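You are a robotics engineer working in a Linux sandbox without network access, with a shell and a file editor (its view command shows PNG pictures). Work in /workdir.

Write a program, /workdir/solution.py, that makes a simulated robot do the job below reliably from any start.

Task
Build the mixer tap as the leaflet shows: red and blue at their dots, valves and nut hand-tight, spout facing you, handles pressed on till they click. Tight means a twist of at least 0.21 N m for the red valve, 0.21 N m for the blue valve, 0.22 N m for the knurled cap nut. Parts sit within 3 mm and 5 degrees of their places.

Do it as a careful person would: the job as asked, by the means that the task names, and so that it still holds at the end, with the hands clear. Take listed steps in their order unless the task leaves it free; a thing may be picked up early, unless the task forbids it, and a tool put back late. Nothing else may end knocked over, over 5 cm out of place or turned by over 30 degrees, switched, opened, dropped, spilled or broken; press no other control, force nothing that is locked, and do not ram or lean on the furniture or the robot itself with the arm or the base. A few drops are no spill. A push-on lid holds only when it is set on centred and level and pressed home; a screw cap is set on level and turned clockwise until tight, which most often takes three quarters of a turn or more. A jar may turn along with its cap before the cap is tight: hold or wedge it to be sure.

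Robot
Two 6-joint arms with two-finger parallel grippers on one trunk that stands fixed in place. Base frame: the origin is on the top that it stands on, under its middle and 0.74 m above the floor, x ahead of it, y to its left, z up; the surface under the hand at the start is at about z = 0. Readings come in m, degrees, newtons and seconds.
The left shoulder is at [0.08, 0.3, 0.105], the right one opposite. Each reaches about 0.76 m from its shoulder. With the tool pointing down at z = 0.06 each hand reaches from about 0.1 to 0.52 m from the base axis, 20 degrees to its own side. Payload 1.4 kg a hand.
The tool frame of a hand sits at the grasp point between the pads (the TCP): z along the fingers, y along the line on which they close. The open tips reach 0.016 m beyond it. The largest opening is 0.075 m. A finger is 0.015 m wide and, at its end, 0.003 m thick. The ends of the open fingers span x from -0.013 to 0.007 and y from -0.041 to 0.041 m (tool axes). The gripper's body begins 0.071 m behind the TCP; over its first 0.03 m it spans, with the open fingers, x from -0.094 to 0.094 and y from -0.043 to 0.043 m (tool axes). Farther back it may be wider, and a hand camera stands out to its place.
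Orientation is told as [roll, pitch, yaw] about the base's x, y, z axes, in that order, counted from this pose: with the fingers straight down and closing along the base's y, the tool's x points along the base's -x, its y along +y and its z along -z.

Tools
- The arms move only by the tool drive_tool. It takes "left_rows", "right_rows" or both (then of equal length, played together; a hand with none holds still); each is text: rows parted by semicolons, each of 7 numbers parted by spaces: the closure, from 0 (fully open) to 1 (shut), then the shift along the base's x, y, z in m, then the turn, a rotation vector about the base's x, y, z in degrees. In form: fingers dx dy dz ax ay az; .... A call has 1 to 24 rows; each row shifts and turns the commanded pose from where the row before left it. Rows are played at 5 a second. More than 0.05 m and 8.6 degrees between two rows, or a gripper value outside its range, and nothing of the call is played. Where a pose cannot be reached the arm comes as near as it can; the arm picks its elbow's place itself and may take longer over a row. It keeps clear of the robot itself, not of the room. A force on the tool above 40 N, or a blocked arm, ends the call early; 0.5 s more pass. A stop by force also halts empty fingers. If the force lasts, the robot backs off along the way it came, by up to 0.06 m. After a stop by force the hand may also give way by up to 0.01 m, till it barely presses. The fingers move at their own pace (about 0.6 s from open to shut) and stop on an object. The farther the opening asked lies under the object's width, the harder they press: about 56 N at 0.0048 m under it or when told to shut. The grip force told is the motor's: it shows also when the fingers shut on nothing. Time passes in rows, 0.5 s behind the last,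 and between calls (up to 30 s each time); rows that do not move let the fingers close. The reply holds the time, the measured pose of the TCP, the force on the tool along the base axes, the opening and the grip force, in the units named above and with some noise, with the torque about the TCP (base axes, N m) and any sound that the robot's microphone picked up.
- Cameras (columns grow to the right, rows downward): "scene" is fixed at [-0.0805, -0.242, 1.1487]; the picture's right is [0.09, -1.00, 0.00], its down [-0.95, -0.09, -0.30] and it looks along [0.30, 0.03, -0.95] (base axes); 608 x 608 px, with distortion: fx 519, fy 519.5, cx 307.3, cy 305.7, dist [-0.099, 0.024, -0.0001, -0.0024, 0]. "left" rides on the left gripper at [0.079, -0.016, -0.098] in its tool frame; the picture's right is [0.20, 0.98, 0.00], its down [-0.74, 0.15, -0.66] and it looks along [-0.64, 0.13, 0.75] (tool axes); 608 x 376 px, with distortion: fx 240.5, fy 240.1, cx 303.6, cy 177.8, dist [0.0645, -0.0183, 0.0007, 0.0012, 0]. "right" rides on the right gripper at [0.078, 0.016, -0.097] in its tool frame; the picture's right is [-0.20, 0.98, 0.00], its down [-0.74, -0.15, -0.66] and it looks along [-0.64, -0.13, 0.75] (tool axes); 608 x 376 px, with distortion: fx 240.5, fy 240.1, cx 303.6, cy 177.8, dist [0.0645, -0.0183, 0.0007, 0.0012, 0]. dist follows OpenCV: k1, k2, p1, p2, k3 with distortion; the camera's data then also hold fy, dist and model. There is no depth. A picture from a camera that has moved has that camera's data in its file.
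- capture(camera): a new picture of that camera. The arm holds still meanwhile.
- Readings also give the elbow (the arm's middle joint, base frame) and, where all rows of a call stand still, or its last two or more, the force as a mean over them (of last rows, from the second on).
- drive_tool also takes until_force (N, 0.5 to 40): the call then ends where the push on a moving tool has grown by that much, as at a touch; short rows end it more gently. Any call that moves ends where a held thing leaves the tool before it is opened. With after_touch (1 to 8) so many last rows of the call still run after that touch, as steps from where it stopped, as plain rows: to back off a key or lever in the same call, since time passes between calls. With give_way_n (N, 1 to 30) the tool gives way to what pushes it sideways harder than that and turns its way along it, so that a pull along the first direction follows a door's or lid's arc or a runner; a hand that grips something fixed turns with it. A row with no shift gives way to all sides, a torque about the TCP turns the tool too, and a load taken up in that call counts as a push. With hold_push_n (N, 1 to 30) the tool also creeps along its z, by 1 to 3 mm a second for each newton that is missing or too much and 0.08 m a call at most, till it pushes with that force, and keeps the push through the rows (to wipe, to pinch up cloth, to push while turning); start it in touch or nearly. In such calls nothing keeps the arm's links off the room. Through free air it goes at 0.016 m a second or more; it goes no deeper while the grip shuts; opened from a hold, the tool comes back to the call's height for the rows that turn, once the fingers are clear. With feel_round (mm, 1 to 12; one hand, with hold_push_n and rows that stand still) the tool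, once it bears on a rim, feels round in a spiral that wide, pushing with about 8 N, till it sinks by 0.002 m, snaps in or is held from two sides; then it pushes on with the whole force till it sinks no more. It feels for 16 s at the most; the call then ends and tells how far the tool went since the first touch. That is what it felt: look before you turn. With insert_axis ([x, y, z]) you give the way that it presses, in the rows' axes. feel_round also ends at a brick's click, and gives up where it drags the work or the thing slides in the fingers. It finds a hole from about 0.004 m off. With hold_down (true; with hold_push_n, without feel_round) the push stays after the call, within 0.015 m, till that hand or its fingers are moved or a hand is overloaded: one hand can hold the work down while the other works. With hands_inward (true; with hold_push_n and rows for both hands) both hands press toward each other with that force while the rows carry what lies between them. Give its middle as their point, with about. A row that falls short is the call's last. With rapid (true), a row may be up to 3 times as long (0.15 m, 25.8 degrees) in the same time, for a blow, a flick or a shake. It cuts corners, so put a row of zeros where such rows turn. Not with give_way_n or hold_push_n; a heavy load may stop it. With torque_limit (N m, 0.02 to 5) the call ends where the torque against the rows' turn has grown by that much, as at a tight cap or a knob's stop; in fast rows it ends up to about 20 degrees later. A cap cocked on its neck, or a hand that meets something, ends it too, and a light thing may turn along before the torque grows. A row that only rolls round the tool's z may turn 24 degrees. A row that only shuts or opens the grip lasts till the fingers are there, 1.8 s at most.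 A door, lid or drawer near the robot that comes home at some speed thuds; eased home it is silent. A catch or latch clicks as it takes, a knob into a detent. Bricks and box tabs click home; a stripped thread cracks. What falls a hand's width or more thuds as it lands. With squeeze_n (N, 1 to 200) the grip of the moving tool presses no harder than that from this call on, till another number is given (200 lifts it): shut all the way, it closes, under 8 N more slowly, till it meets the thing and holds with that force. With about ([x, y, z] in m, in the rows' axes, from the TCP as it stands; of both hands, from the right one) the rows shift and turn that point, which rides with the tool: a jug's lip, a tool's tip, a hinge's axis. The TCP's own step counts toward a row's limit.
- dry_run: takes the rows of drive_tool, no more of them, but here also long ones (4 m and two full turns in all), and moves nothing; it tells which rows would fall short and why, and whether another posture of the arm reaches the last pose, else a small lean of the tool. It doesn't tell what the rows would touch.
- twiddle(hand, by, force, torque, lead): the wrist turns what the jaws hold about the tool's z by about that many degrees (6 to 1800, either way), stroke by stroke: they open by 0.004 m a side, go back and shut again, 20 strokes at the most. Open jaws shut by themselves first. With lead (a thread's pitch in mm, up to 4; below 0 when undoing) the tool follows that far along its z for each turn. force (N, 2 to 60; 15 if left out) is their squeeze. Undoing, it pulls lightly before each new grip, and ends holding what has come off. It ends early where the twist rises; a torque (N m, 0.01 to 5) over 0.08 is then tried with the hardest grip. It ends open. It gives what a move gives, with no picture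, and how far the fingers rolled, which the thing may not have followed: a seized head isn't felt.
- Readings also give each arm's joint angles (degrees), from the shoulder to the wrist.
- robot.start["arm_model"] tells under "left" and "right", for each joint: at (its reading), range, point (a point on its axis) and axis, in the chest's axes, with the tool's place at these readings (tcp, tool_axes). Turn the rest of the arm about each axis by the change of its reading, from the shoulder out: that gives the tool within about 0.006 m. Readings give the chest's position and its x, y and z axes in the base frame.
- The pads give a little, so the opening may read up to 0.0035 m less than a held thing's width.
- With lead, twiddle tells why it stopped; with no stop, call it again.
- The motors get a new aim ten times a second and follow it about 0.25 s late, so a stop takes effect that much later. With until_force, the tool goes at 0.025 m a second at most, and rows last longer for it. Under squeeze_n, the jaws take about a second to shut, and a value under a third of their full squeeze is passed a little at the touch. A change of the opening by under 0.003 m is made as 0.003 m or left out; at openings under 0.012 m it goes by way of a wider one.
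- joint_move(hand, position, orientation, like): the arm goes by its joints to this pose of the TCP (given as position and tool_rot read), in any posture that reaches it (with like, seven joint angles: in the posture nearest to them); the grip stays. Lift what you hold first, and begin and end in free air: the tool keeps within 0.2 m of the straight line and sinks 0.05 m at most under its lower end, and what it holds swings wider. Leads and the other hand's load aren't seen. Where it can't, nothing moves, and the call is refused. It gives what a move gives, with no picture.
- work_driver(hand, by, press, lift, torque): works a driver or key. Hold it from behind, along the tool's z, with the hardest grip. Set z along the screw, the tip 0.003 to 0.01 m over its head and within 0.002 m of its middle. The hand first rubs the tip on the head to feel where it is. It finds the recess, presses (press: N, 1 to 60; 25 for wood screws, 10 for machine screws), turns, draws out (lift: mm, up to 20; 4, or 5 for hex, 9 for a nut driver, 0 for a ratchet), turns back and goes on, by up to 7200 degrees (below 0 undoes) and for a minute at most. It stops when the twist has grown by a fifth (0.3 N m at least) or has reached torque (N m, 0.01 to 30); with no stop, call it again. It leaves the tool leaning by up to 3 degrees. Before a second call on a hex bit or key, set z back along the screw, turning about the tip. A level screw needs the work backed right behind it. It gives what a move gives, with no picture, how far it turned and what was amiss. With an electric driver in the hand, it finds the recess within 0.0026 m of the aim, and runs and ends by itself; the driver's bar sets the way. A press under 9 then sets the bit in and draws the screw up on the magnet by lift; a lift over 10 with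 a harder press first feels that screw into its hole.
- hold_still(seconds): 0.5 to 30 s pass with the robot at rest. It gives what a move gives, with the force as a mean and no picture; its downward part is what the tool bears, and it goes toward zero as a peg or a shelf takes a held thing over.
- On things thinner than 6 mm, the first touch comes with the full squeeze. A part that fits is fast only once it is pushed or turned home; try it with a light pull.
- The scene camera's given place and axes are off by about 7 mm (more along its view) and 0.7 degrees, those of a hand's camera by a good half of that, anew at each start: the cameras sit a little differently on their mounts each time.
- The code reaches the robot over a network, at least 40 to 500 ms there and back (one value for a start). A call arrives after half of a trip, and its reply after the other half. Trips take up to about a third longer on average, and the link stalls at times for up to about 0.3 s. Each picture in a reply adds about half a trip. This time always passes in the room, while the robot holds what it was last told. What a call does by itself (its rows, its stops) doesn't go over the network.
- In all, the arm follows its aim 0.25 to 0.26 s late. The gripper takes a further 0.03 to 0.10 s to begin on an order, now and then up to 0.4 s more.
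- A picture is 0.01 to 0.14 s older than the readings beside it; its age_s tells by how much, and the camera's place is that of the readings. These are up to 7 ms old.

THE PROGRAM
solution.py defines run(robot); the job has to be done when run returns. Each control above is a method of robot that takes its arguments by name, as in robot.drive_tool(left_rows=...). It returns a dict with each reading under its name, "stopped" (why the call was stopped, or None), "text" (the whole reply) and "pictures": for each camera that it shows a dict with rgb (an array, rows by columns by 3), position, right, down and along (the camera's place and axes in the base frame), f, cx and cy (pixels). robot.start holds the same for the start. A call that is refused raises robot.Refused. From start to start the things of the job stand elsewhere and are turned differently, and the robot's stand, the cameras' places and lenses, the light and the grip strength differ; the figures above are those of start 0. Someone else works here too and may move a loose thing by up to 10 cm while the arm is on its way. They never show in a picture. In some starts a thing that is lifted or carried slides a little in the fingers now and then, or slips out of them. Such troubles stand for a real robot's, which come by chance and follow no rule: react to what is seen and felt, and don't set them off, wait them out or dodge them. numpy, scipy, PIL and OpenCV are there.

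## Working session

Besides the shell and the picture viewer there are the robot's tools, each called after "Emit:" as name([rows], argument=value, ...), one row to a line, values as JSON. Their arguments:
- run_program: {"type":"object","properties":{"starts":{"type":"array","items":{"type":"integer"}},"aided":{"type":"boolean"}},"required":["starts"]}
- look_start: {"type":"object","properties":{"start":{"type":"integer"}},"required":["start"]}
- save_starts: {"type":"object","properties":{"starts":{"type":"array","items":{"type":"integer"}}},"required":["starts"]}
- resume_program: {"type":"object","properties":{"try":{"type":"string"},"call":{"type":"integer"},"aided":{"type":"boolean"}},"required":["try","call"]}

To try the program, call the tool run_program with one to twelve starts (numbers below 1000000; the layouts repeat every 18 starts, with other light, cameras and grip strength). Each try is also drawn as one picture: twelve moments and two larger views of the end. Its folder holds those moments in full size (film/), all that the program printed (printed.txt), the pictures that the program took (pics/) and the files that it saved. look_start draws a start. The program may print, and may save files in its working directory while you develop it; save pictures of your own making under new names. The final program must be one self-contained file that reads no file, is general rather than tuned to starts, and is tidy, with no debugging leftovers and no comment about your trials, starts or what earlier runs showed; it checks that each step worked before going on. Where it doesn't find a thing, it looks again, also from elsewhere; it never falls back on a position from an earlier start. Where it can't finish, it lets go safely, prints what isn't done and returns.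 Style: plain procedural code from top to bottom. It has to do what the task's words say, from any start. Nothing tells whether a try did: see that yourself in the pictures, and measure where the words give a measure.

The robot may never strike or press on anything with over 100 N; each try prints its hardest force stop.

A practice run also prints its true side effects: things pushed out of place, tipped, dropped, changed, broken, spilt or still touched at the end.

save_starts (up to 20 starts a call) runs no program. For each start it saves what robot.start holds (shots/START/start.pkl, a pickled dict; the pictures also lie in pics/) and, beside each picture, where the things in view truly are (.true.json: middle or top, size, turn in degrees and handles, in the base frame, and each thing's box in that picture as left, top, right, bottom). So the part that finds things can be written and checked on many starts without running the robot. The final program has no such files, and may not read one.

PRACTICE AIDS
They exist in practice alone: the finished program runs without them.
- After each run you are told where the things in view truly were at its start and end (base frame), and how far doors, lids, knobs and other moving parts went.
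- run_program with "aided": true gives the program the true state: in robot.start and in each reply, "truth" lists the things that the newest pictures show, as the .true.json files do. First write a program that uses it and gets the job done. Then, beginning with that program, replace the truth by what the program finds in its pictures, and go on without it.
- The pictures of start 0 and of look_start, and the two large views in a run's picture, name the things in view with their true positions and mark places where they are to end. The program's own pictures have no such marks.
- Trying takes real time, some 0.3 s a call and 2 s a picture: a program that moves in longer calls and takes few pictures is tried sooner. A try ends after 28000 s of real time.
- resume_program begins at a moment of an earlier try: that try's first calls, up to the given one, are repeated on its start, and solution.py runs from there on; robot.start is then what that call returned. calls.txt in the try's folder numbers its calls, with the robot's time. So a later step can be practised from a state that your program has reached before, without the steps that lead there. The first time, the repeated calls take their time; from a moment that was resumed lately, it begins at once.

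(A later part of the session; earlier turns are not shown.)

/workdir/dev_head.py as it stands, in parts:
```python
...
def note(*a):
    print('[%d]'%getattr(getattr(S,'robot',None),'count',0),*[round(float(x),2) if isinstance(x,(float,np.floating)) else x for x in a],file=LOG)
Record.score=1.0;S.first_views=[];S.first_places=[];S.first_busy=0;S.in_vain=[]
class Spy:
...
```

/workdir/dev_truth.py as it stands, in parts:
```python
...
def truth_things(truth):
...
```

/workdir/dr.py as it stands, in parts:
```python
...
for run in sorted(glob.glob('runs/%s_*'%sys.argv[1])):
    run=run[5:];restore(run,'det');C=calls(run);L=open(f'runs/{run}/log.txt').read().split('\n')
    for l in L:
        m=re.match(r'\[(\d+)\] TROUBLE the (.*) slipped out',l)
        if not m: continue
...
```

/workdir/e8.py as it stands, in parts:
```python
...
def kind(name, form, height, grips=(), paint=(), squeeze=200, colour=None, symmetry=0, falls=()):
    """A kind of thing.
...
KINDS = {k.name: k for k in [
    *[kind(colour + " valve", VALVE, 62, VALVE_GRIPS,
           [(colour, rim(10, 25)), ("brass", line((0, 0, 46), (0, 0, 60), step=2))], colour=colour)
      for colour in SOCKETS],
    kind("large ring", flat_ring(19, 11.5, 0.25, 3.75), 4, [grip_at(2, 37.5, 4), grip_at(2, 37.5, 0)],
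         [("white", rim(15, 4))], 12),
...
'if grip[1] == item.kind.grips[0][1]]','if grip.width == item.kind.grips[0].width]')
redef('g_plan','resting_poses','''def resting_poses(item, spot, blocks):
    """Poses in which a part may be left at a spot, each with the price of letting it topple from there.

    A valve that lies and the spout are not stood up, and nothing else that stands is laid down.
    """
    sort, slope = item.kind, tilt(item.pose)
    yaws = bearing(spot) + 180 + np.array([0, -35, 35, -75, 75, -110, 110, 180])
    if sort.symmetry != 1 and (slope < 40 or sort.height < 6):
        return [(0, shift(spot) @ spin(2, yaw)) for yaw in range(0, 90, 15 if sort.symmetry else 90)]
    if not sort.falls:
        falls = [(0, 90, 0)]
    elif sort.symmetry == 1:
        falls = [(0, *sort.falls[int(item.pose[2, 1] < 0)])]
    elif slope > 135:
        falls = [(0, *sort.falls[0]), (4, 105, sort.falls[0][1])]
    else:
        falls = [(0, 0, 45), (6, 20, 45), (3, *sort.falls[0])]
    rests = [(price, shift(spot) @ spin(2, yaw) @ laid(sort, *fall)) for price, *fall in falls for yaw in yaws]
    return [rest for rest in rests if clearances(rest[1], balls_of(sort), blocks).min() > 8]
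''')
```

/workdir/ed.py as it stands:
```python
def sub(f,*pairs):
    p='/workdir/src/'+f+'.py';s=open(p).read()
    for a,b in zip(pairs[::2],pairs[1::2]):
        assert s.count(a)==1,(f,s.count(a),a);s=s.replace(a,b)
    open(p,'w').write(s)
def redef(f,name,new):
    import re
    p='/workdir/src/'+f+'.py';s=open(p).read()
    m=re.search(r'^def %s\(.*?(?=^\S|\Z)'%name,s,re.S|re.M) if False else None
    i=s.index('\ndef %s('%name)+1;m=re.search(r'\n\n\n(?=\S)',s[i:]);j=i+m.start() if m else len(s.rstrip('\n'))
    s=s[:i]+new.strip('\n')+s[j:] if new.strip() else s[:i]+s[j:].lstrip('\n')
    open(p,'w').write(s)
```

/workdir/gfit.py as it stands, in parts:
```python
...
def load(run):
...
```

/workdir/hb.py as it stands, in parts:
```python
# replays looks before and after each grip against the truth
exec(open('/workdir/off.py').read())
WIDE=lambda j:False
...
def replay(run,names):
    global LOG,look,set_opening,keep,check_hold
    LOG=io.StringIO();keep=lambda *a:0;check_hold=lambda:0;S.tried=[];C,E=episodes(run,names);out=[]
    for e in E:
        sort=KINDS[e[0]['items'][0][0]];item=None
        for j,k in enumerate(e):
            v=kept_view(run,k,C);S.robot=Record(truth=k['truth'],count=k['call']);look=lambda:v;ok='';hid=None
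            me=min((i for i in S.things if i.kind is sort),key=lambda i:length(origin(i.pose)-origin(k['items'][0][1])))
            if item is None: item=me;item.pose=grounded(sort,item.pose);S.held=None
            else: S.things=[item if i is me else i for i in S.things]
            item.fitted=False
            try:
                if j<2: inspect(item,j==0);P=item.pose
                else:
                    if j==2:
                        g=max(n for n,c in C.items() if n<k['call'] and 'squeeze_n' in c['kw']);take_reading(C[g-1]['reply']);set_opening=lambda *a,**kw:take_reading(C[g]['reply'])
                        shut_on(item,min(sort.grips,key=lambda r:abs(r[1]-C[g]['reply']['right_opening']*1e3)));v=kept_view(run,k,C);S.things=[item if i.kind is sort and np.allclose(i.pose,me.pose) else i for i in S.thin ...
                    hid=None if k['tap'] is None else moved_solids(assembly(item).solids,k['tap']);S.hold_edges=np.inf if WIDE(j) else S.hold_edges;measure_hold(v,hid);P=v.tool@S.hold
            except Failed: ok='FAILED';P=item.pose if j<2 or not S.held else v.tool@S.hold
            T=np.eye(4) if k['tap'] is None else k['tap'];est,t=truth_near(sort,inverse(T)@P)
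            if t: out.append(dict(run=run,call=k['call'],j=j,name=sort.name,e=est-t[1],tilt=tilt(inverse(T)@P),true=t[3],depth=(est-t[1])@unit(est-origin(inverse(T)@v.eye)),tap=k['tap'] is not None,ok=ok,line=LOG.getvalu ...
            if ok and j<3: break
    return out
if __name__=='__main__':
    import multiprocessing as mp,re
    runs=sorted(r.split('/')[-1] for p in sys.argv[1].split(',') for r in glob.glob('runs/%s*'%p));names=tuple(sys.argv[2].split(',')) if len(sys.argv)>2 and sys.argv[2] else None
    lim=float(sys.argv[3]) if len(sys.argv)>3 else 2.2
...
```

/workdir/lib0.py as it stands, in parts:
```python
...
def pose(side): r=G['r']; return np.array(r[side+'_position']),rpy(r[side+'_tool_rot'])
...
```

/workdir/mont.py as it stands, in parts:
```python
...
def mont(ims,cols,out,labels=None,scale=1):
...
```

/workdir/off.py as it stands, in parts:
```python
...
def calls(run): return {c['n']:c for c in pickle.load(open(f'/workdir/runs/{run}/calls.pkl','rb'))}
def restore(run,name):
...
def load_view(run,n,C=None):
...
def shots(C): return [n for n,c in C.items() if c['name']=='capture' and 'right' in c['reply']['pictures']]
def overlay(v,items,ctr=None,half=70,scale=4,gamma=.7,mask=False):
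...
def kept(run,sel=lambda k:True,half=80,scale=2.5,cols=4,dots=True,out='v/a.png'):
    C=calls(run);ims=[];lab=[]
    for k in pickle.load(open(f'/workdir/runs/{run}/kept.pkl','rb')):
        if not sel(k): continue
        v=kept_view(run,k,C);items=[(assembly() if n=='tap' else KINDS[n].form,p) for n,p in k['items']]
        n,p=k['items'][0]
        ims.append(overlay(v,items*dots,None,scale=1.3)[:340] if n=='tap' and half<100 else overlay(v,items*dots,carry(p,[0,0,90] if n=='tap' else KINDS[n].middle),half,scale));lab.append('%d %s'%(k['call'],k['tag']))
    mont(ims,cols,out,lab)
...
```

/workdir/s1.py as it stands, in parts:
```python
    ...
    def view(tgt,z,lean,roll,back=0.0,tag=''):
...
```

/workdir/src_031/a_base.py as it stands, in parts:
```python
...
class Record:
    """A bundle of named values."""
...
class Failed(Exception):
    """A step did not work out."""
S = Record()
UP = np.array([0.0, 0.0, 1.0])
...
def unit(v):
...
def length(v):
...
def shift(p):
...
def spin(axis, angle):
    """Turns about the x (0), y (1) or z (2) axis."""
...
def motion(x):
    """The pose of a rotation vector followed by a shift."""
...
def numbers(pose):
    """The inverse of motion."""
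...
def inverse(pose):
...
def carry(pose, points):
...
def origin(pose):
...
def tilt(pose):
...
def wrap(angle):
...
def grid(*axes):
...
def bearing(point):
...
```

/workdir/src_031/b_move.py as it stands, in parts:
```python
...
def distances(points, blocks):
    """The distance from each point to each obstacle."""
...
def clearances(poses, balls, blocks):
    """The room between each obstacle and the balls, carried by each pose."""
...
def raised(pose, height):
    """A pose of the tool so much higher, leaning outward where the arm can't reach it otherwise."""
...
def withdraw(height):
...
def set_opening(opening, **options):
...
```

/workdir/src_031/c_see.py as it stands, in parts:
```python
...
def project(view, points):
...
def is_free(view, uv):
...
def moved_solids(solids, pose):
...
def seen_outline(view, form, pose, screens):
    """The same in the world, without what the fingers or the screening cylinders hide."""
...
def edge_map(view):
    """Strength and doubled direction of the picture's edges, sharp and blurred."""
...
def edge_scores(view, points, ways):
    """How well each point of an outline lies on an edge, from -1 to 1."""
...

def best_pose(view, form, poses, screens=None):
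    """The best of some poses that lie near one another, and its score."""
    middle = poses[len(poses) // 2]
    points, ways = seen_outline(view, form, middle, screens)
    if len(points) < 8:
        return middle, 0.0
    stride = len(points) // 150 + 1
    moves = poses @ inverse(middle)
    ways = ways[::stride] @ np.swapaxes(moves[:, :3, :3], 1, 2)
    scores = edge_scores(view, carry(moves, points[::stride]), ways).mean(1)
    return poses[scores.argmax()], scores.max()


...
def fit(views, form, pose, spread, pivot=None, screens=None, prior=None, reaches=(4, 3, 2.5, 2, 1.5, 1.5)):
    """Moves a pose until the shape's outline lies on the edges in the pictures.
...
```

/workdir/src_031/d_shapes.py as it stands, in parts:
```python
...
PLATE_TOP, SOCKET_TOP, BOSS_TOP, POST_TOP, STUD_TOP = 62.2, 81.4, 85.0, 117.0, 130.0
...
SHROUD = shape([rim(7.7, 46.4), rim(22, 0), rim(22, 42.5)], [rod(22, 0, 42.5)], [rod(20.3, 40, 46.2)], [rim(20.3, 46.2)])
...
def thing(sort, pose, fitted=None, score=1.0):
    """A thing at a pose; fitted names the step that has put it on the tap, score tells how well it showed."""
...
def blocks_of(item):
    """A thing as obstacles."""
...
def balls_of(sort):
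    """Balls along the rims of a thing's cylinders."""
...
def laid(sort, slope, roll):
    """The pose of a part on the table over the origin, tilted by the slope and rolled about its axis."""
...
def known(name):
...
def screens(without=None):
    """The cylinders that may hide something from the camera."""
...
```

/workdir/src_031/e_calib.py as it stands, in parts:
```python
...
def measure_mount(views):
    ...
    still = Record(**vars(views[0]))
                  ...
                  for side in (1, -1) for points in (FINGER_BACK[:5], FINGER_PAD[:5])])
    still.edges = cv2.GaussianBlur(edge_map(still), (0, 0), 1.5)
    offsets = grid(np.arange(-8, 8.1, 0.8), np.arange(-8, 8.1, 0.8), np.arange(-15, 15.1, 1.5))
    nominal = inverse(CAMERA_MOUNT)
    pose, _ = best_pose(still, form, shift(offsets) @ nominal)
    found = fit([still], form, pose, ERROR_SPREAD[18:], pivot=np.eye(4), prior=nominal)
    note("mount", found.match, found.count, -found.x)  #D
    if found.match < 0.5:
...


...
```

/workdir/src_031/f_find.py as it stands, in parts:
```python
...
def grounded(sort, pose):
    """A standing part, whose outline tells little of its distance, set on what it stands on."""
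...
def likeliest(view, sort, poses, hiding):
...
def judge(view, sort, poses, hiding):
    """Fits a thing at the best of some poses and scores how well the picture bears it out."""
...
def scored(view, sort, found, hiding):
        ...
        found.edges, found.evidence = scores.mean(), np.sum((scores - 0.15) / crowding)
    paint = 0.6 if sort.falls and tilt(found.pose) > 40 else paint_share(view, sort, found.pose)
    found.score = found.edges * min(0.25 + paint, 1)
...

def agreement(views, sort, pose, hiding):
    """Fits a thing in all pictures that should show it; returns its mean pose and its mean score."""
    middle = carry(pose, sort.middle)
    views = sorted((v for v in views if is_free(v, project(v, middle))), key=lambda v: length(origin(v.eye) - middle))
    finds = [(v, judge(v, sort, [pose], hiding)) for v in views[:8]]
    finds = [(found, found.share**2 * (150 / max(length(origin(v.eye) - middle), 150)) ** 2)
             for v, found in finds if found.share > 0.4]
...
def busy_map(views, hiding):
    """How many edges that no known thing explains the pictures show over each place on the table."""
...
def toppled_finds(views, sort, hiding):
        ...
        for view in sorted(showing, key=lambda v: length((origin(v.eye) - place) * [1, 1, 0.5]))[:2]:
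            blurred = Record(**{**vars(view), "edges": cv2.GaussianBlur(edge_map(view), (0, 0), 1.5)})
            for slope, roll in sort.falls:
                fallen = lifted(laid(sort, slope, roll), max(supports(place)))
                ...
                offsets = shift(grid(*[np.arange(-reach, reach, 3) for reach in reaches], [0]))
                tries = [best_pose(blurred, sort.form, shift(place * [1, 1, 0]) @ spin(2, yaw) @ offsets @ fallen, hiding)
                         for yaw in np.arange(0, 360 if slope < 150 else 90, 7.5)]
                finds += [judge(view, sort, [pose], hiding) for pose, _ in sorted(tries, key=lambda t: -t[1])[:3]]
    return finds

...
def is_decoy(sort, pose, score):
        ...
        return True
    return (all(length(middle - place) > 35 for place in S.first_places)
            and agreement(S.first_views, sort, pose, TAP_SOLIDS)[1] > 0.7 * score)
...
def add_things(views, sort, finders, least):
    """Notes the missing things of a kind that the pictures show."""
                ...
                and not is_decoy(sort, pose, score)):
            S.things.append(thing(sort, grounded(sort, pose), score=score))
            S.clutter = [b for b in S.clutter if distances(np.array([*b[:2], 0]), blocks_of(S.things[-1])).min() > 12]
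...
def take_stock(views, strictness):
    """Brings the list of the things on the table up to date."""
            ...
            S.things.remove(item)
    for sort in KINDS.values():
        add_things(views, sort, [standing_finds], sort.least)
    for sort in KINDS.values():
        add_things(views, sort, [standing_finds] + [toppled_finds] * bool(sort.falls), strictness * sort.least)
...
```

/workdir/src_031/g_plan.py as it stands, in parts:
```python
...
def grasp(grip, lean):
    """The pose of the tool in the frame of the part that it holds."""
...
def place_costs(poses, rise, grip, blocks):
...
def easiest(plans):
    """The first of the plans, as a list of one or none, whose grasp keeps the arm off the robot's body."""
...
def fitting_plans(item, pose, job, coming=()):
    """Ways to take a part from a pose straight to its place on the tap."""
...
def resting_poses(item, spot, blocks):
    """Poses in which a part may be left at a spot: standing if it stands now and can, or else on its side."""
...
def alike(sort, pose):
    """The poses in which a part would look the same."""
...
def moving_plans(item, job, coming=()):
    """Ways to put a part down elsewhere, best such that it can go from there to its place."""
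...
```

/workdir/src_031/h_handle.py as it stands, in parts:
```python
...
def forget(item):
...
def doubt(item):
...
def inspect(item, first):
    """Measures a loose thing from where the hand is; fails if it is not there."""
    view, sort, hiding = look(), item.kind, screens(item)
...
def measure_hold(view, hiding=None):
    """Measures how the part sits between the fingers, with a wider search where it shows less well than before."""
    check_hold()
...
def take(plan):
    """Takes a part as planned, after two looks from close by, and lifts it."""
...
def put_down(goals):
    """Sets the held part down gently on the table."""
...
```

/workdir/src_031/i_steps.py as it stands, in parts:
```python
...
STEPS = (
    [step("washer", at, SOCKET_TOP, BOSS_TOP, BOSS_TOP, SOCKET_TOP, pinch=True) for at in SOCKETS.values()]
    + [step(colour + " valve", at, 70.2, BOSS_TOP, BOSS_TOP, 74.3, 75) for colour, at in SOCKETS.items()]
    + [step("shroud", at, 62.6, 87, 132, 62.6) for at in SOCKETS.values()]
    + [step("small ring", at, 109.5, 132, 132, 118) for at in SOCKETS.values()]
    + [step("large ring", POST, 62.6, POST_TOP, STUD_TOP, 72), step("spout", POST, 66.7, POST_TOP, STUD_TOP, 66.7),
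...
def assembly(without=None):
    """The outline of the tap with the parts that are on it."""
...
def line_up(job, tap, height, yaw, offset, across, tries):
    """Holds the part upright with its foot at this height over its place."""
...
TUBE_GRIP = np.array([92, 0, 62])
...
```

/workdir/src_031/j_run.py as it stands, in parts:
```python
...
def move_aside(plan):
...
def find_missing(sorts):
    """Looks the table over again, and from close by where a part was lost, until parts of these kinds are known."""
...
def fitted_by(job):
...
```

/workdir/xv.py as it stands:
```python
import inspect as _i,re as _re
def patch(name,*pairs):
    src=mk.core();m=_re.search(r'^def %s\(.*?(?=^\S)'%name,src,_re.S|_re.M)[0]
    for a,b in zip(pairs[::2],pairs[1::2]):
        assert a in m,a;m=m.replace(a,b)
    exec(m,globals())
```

```bash
cd /workdir; python - <<'EOF'
s=open('e8.py').read()
s=s[:s.index("redef('g_plan','resting_poses'")]
s+='''redef('g_plan','resting_poses',\'\'\'def resting_poses(item, spot, blocks):
    """Poses in which a part may be left at a spot; one that is on its head is let go of nearly on its side."""
    sort, slope = item.kind, tilt(item.pose)
    if sort.symmetry != 1 and (slope < 40 or sort.height < 6):
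        return [shift(spot)]
    fall = sort.falls[int(sort.symmetry == 1 and item.pose[2, 1] < 0)] if sort.falls else (90, 0)
    yaws = bearing(spot) + 180 + np.array([0, -35, 35, -75, 75, -110, 110, 180])
    poses = shift(spot) @ spin(2, yaws) @ laid(sort, 105 if slope > 135 else fall[0], fall[1])
    may_stand = bool(sort.falls) and sort.symmetry != 1
    return [shift(spot)] * may_stand + list(poses[clearances(poses, balls_of(sort), blocks).min(1) > 8])
\'\'\')
redef('g_plan','alike',\'\'\'def alike(sort, pose):
    """The poses in which a part would lie just as well."""
    return pose @ spin(2, np.arange(0, 360, 360 // sort.symmetry if sort.symmetry and tilt(pose) > 1 else 10))
\'\'\')
sub('g_plan',"""    return abs(wrap(turns)) / 12 * (sort.symmetry == 1) + 5 * (abs(wrap(4 * turns)) > 8) * (sort.symmetry == 4)""",
"""    on_tap = goals[0, 2, 3] > PLATE_TOP
    return abs(wrap(turns)) / 12 * (sort.symmetry == 1) + 5 * (abs(wrap(4 * turns)) > 8) * (sort.symmetry == 4) * on_tap""")

# ---- handling
sub('h_handle','point = carry(S.hold, S.grip[0] * UP)','point = carry(S.hold, S.grip.point)',
"""    lean, across = 0.3 if tilt(item.pose) < 2 else 3, 2.5 if first else 1.5
    found = fit([view], sort.form, likeliest(view, sort, starts, hiding), [lean, lean, 8, across, across, 1.2],""",
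"""    lean, up = (3, 1.2) if tilt(item.pose) > 2 else (0.3, 0.4 if sort.form is SHROUD else 1.2)
    across = 2.5 if first else 1.5
    found = fit([view], sort.form, likeliest(view, sort, starts, hiding), [lean, lean, 8, across, across, up],""",
"""    if found.share < 0.3 or not (found.score > min(0.2, 0.55 * item.score) or found.edges > (0.5 if first else 0.3)):""",
"""    if found.share < 0.3:
        return
    if found.score < min(0.2, 0.55 * item.score) and found.edges < (0.5 if first else 0.3):""",
'''    """Measures a loose thing from where the hand is; fails if it is not there."""''','''    """Measures a loose thing from where the hand is, unless it is hidden; fails if it is not there."""''',
"    spread = np.array([wobble, 8, wobble, 3, 0.4, 1.5])","    spread = np.array([wobble, 8, wobble, 3, 0.4, 3 if sort.form is SHROUD and reach > 2 else 1.5])",
"""    slips = pivot @ shift(grid(np.arange(-reach, reach + 0.1, 0.75), (-0.6, 0, 0.6), (-reach / 2, 0, reach / 2)))""",
"""    depths = np.linspace(-1.5, 1.5, 11) if sort.form is SHROUD and reach > 2 else np.linspace(-0.5, 0.5, 3)
    slips = pivot @ shift(grid(np.arange(-reach, reach + 0.1, 0.75), (-0.6, 0, 0.6), reach * depths))""",
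"""    point = carry(hold, grip[0] * UP)
    skew = np.cross(hold[:3, 2], unit(hold[:3, 2] * [1, 0, 1])) * (item.kind.height > 6)""",
"""    point, axis = carry(hold, grip.point), (hold @ grip.frame)[:3, 2]
    skew = np.cross(axis, unit(axis * [1, 0, 1])) * (item.kind.height > 6)""",
"S.opening - grip[1] < 2.5","S.opening - grip.width < 2.5",
"""    item, (level, width, reach) = plan.item, plan.grip
""","""    item = plan.item
""",
"""    point = carry(hold, level * UP)
    top = max(b[7] for b in blocks_of(item)[:1 if item.kind.symmetry == 1 else None])""",
"""    point, blocks = carry(hold, plan.grip.point), blocks_of(item)
    top = max(b[7] for b, gap in zip(blocks, distances(carry(item.pose, plan.grip.point), blocks))
              if gap < 0 or item.kind.symmetry != 1)""",
"plan.grip, plan.gap, joints_for","plan.grip.point, plan.grip.width, plan.grip.reach, plan.gap, 'slack', S.slack, joints_for",
"set_opening(width + 2 * plan.gap)","set_opening(plan.grip.width + 2 * plan.gap)",
"    if not reach:","    if not plan.grip.reach:",
"rise - extra, S.grip, blocks","rise - extra, S.grip.width, blocks",
"15, S.grip, blocks","15, S.grip.width, blocks")
sub('i_steps',"""    level, width, _ = job.kind.grips[0]
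""","""    width = job.kind.grips[0].width
    grip = grip_at(job.kind.height / 2, width, 4)
""",
"@ grasp((level, width, 4), lean) for","@ grasp(grip, lean) for",
"place_costs(poses, 22, (level, width + 4),","place_costs(poses, 22, width + 4,",
"6, grip[1] + 12, blocks","6, grip.width + 12, blocks",
"""    level, width, reach = job.kind.grips[0]
""","""    grip = job.kind.grips[0]
    width, rise = grip.width, job.kind.height - grip.point[2] + grip.reach + 10
""",
"raised(start, job.kind.height - level + reach + 10)","raised(start, rise)",
"withdraw(job.kind.height - level + reach + 10)","withdraw(rise)",
"TUBE_GRIP = np.array([92, 0, 62])","TUBE_GRIP = grip_at(62, 15, 7, shift([92, 0, 0]))",
"""    holds = np.array([shift(TUBE_GRIP) @ spin(2, heading) @ grasp((0, 15, 7), lean)
                      for heading in (0, 180) for lean in range(-30, 41, 10)])""",
"""    holds = np.array([grasp(TUBE_GRIP, lean, heading) for heading in (0, 180) for lean in range(-30, 41, 10)])""",
"30, (0, 30), blocks","30, 30, blocks",
"grasp((0, 0, 0), lean)","grasp(grip_at(0, 0, 0), lean)",
"""    tap = sight(job)
    line_up(job, tap, job.clear + 6""","""    tap = sight(job, True)
    line_up(job, tap, job.clear + 6""",
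"""        tap = sight(job)
        line_up(job, tap, job.entry + 3""","""        tap = sight(job, len(stops) % 3 == 2)
        line_up(job, tap, job.entry + 3""",
"def sight(job):","def sight(job, afresh=False):",
"measure_hold(view, moved_solids(assembly(S.held).solids, tap))","measure_hold(view, moved_solids(assembly(S.held).solids, tap), afresh)")
sub('h_handle','def measure_hold(view, hiding=None):','def measure_hold(view, hiding=None, afresh=False):',
'''    """Measures how the part sits between the fingers, with a wider search where it shows less well than before."""''',
'''    """Measures how the part sits between the fingers, with a wider search afresh or where it shows less well."""''',
'if found.edges < 0.88 * S.hold_edges:','if afresh or found.edges < 0.88 * S.hold_edges:')

# ---- the whole job
redef('j_run','move_aside',\'\'\'def move_aside(plan):
    take(plan)
    put_down(alike(plan.item.kind, plan.goal))
    if tilt(plan.goal) > 95:
        forget(plan.item)
\'\'\')
redef('j_run','fetch',\'\'\'def next_plan(job):
    """The best way to take a part for the step, and whether it brings the part to its place.

    Where there is none, the fingers may brush what is next to the part.
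    """
    items = known(job.kind.name)
    for S.slack in (0, 4, 9):
        direct = [plan for item in items for plan in easiest(fitting_plans(item, item.pose, job))]
        easy = any(plan.cost < 12 for plan in direct)
        moves = [] if easy else [plan for item in items for plan in moving_plans(item, job)[:1]]
        if direct + moves:
            plan = min(direct + moves, key=lambda plan: plan.cost + 2 * (plan in moves))
            return plan, plan in direct
    doubt(items[0])
    forget(items[0])
    raise Failed("the %s can't be taken where it is" % job.kind.name)


def fetch(job):
    """Gets a part for the step into the hand, in a grasp that can bring it to its place."""
    for _ in range(4):
        find_missing(KINDS.values())
        if not known(job.kind.name):
            S.lost_at, S.in_vain = job.site, []
            raise Failed("the %s was not found" % job.kind.name)
        plan, direct = next_plan(job)
        if direct:
            return take(plan)
        move_aside(plan)
    raise Failed("the %s could not be turned the right way" % job.kind.name)
\'\'\')
sub('j_run',"""        find_missing(KINDS.values())
        fetch(job)""","""        fetch(job)""","S.first_busy, S.in_vain = [], [], 0, []","S.first_busy, S.in_vain, S.slack = [], [], 0, [], 0")
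'''
open('e8.py','w').write(s)
EOF
python e8.py && sed -i 's/^Record.score=1.0;/Record.score=1.0;S.slack=0;/' dev_head.py && sed -i 's/abs(r\[1\]-C/abs(r.width-C/' hb.py && grep -n 'grip\[\|grips\[' src/*.py
```

```text
  File "/workdir/e8.py", line 131
    Measures a loose thing from where the hand is; fails if it is not there.,Measures a loose thing from where the hand is, unless it is hidden; fails if it is not there.,
    ^^^^^^^^^^
SyntaxError: invalid syntax. Perhaps you forgot a comma?
```

```bash
cd /workdir; grep -n 'Measures' e8.py; python - <<'EOF'
import re
L=open('e8.py').read().split('\n')
o=[]
for l in L:
    if l.strip().startswith('Measures a loose thing'): l='"is; fails if it is not there","is, unless it is hidden; fails if it is not there",'
    if l.strip().startswith('Measures how the part sits') and 'than before' in l: l='"with a wider search where it shows less well than before",'
    elif l.strip().startswith('Measures how the part sits'): l='"with a wider search afresh or where it shows less well",'
    o.append(l)
open('e8.py','w').write('\n'.join(o))
EOF
python e8.py && sed -i 's/^Record.score=1.0;/Record.score=1.0;S.slack=0;/' dev_head.py && sed -i 's/abs(r\[1\]-C/abs(r.width-C/' hb.py && grep -n 'grip\[\|grips\[' src/*.py; grep -n 'Measures' src/h_handle.py
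```

```text
131:Measures a loose thing from where the hand is; fails if it is not there.,Measures a loose thing from where the hand is, unless it is hidden; fails if it is not there.,
182:Measures how the part sits between the fingers, with a wider search where it shows less well than before.,
183:Measures how the part sits between the fingers, with a wider search afresh or where it shows less well.,
src/g_plan.py:125:    grips = [grip for grip in item.kind.grips if grip.width == item.kind.grips[0].width]
src/i_steps.py:134:    width = job.kind.grips[0].width
src/i_steps.py:211:    grip, best = job.kind.grips[0], None
src/i_steps.py:256:    grip = job.kind.grips[0]
43:    """Measures a loose thing from where the hand is, unless it is hidden; fails if it is not there."""
103:    """Measures how the part sits between the fingers, with a wider search afresh or where it shows less well."""
```

```bash
cd /workdir; cat > e9.py <<'EOF'
from ed import *
redef('c_see','best_pose','''def pose_scores(view, form, poses, screens=None):
    """How well the picture's edges bear out each of some poses that lie near the middle one."""
    middle = poses[len(poses) // 2]
    points, ways = seen_outline(view, form, middle, screens)
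    if len(points) < 8:
        return 1e-9 * (np.arange(len(poses)) == len(poses) // 2)
    stride = len(points) // 150 + 1
    moves = poses @ inverse(middle)
    ways = ways[::stride] @ np.swapaxes(moves[:, :3, :3], 1, 2)
    return edge_scores(view, carry(moves, points[::stride]), ways).mean(1)


def best_pose(view, form, poses, screens=None):
    scores = pose_scores(view, form, poses, screens)
    return poses[scores.argmax()], scores.max()


def blurred(view, amount):
    return Record(**{**vars(view), "edges": cv2.GaussianBlur(edge_map(view), (0, 0), amount)})
''')
sub('e_calib',"""    still.edges = cv2.GaussianBlur(edge_map(still), (0, 0), 1.5)
""","","pose, _ = best_pose(still, form,","pose, _ = best_pose(blurred(still, 1.5), form,","found = fit([still], form","found = fit([still], form")
sub('f_find',"""            blurred = Record(**{**vars(view), "edges": cv2.GaussianBlur(edge_map(view), (0, 0), 1.5)})
""","""            soft = blurred(view, 1.5)
""","best_pose(blurred, sort.form","best_pose(soft, sort.form",
"""                finds += [judge(view, sort, [pose], hiding) for pose, _ in sorted(tries, key=lambda t: -t[1])[:3]]
""","""                poses = [pose for pose, _ in sorted(tries, key=lambda t: -t[1])[:3]]
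                if not sort.symmetry:
                    poses.append(poses[0] @ shift(sort.height * UP) @ spin(1, 180))
                finds += [judge(view, sort, [pose], hiding) for pose in poses]
""",
"paint = 0.6 if sort.falls","paint = 0.7 if sort.falls",
"""    middle = carry(pose, sort.middle)
    views = sorted((v for v in views if is_free(v, project(v, middle))), key=lambda v: length(origin(v.eye) - middle))
    finds = [(v, judge(v, sort, [pose], hiding)) for v in views[:8]]
""","""    middle = carry(pose, sort.middle)
    finds = [(v, judge(v, sort, [pose], hiding)) for v in nearest_views(views, middle)]
""",
"def agreement(",'''def nearest_views(views, point):
    showing = [view for view in views if is_free(view, project(view, point))]
    return sorted(showing, key=lambda view: length(origin(view.eye) - point))[:8]


def polished(views, sort, pose, hiding):
    """The pose near this one that fits all pictures at once, for a fallen thing that may lean on something."""
    views = nearest_views(views, carry(pose, sort.middle))
    noise = np.random.default_rng(0).normal(size=(1201, 6))
    noise[600] = 0
    for turn_by, shift_by, blur in ((12, 5, 2.5), (10, 3, 2), (6, 2, 1.5), (4, 1.2, 1.2), (2, 0.7, 1), (1, 0.4, 1)):
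        pivot = shift(carry(pose, balls_of(sort)[:, :3].mean(0)))
        poses = pivot @ motion(noise * np.repeat([turn_by, shift_by], 3)) @ inverse(pivot) @ pose
        pose = poses[np.argmax(sum(pose_scores(blurred(view, blur), sort.form, poses, hiding) for view in views))]
    return pose


def agreement(''')
EOF
python e9.py; cat > ds.py <<'EOF'
# replays the search after each drop
exec(open('/workdir/off.py').read());exec(open('xv.py').read());exec(os.environ.get('X',''))
import re
def events(pats,names):
    for run in sorted(r[5:] for p in pats.split(',') for r in glob.glob('runs/%s*'%p)):
        L=open(f'runs/{run}/log.txt').read().split('\n');cp=None
        for i,l in enumerate(L):
            m=re.match(r'\[(\d+)\] checkpoint (\w+)',l)
            if m: cp=m[2]
            m=re.match(r'\[(\d+)\] TROUBLE the (.*) slipped out',l)
            if m and (not names or m[2].endswith(names)):
                end=next(int(re.match(r'\[(\d+)\]',x)[1]) for x in L[i+1:] if re.match(r'\[\d+\] slab',x))
                yield run,cp,int(m[1]),end,m[2]
def setup(run,cp,n,end,name):
    C=calls(run);n0=restore(run,'cal');first=[load_view(run,k,C) for k in shots(C) if k<=n0];restore(run,cp);sort=KINDS[name]
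    k=[k for k in pickle.load(open(f'runs/{run}/kept.pkl','rb')) if k['call']<=n and k['tag']=='inspect'][-1]
    S.things=[i for i in S.things if i.pose[2,3]>-100]
    S.things.remove(min(known(name),key=lambda i:length(origin(i.pose)-origin(k['items'][0][1]))))
    if not hasattr(S,'first_places') or not len(S.first_places): S.first_busy=busy_map(first,screens());S.first_places=[carry(i.pose,i.kind.middle) for i in S.things]
    S.first_views=first;S.in_vain=[];S.slack=0;S.held=None
    ns=[k for k in shots(C) if n<k<=end];views=[load_view(run,k,C) for k in ns]
    others=[carry(i.pose,sort.middle) for i in S.things if i.kind is sort]
    T=[t for k in ns for t in truth_things(C[k]['reply'].get('truth') or []) if t[0]==name and all(length(t[1]-o)>12 for o in others)]
    S.robot=Record(count=end,truth=[]);return views,sort,T[-1] if T else None
def one(run,cp,n,end,name):
    global LOG,truth_of,easiest
    LOG=io.StringIO();truth_of=lambda i:0;easiest=lambda p:p[:1]
    views,sort,t=setup(run,cp,n,end,name);old=list(S.things);t0=time.time()
    take_stock(views,1);new=[i for i in S.things if i.kind is sort and i not in old];t1=time.time()-t0
    o='%s %4d %-11s true %s tilt %s'%(run[-2:],n,name,t[1].round() if t else None,t and t[3]);ims=[]
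    if new:
        i=new[0];e=carry(i.pose,sort.middle if name!='spout' else [54,0,38])-(t[1] if t else 0)
        o+=' | err %s tilt %.0f score %.2f %.0fs'%(e.round(1),tilt(i.pose),i.score,t1)
        if os.environ.get('PLAN'):
            job=next(j for j in STEPS if j.kind is sort and not fitted_by(j));S.things=[x for x in S.things if x.kind is not sort or x is i or x.fitted];S.tried=[];t0=time.time()
            try: p,d=next_plan(job);o+=' | %s cost %.0f grip %d lean %d slack %d to tilt %.0f'%('direct' if d else 'move',p.cost,sort.grips.index(p.grip),p.lean,S.slack,tilt(p.goal))
            except Failed as f: o+=' | NO PLAN'
            o+=' %.0fs'%(time.time()-t0)
        c=carry(i.pose,balls_of(sort)[:,:3].mean(0));h=75 if name=='spout' else 30 if sort.height<6 else 45
        ims=[overlay(v,[(sort.form,i.pose,screens(i))],c,h,120/h) for v in nearest_views(views,c)[:2]]
    else: o+=' | NOT FOUND %.0fs'%t1
    return o,ims,'%s %d'%(run[-2:],n)
if __name__=='__main__':
    import multiprocessing as mp
    E=sorted(events(sys.argv[1],tuple(sys.argv[2].split(',')) if len(sys.argv)>2 else None),key=lambda e:e[4].split()[-1])
    with mp.Pool(2) as p: R=p.starmap(one,E,1)
    for o,_,_ in R: print(re.sub(r'\[ +','[',o))
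    I=[(im,l) for _,ims,l in R for im in ims][:36];mont([i for i,_ in I],6,'v/a.png',[l for _,l in I])
EOF
python - <<'EOF'
from ed import *
sub('f_find',"""    for sort in KINDS.values():
        add_things(views, sort, [standing_finds], sort.least)
""","""    for sort in KINDS.values():
        add_things(views, sort, [standing_finds] * (not S.first_views), sort.least)
""",
"""            S.things.append(thing(sort, grounded(sort, pose), score=score))""","""            pose = polished(views, sort, pose, screens()) if S.first_views else pose
            note("polished", tilt(pose), numbers(pose))  #D
            S.things.append(thing(sort, pose, score=score))""")
EOF
export OMP_NUM_THREADS=1 OPENBLAS_NUM_THREADS=1; time python ds.py 031,030 ring,washer
```

```text
56  601 small ring  true [52. 224.  12.] tilt 0 | err [-0.1 -0.   1.6] tilt 6 score 0.83 4s
56  688 small ring  true [36. 226.  12.] tilt 180 | err [-0.8  0.6  0.4] tilt 5 score 0.84 4s
57  833 small ring  true [-3. 165.   8.] tilt 136 | err [-0.1  0.5  0.8] tilt 43 score 0.58 13s
58  803 small ring  true [53. 244.  12.] tilt 0 | err [-0.1  0.6  0.5] tilt 3 score 0.86 5s
60 1248 small ring  true [69. 209.  12.] tilt 0 | err [0.1 0.4 0.5] tilt 5 score 0.85 12s
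60 1335 large ring  true [95. 139.   2.] tilt 0 | err [-0.2  0.2 -0.2] tilt 3 score 0.88 13s
60 1473 large ring  true [88. 108.   2.] tilt 0 | err [0.6 -0.3 -0.5] tilt 2 score 0.85 12s
61  888 small ring  true [191.   8.   2.] tilt 180 | err [-2.  -0.1  3.5] tilt 2 score 0.74 4s
62  849 small ring  true [38. 142.   2.] tilt 180 | err [1.1  0.3 -0.6] tilt 3 score 0.85 9s
63  807 small ring  true [74. 215.  12.] tilt 0 | err [-0.8  0.   1. ] tilt 4 score 0.83 14s
64  665 small ring  true [25. 151.   2.] tilt 0 | err [0.4 -0.1  0.3] tilt 2 score 0.89 13s
65 1064 small ring  true [27. 153.   2.] tilt 0 | err [0.5 0.3 0.6] tilt 7 score 0.80 4s
57  110 washer      true [-101.  164.    9.] tilt 154 | err [-0.3  0.5 -0.6] tilt 25 score 0.65 12s
58  132 washer      true [-32. 166.   9.] tilt 158 | err [0.4  0.5 -1.8] tilt 25 score 0.53 11s
60  117 washer      true [-25. 163.  17.] tilt 83 | NOT FOUND 4s
61  117 washer      true [-131.  186.   21.] tilt 0 | err [0.2 -1.2 -2.2] tilt 7 score 0.81 5s
61  213 washer      true [-126.  249.   21.] tilt 3 | err [0.5 -0.8 -2.3] tilt 11 score 0.80 5s
62  150 washer      true [-3. 151.   6.] tilt 11 | err [0.1 -0.3 -0.7] tilt 12 score 0.81 5s
63  142 washer      true [-73. 188.  19.] tilt 25 | err [-0.4  0.6 -1. ] tilt 27 score 0.71 6s
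real	1m25.644s
user	2m45.023s
sys	0m0.938s
```

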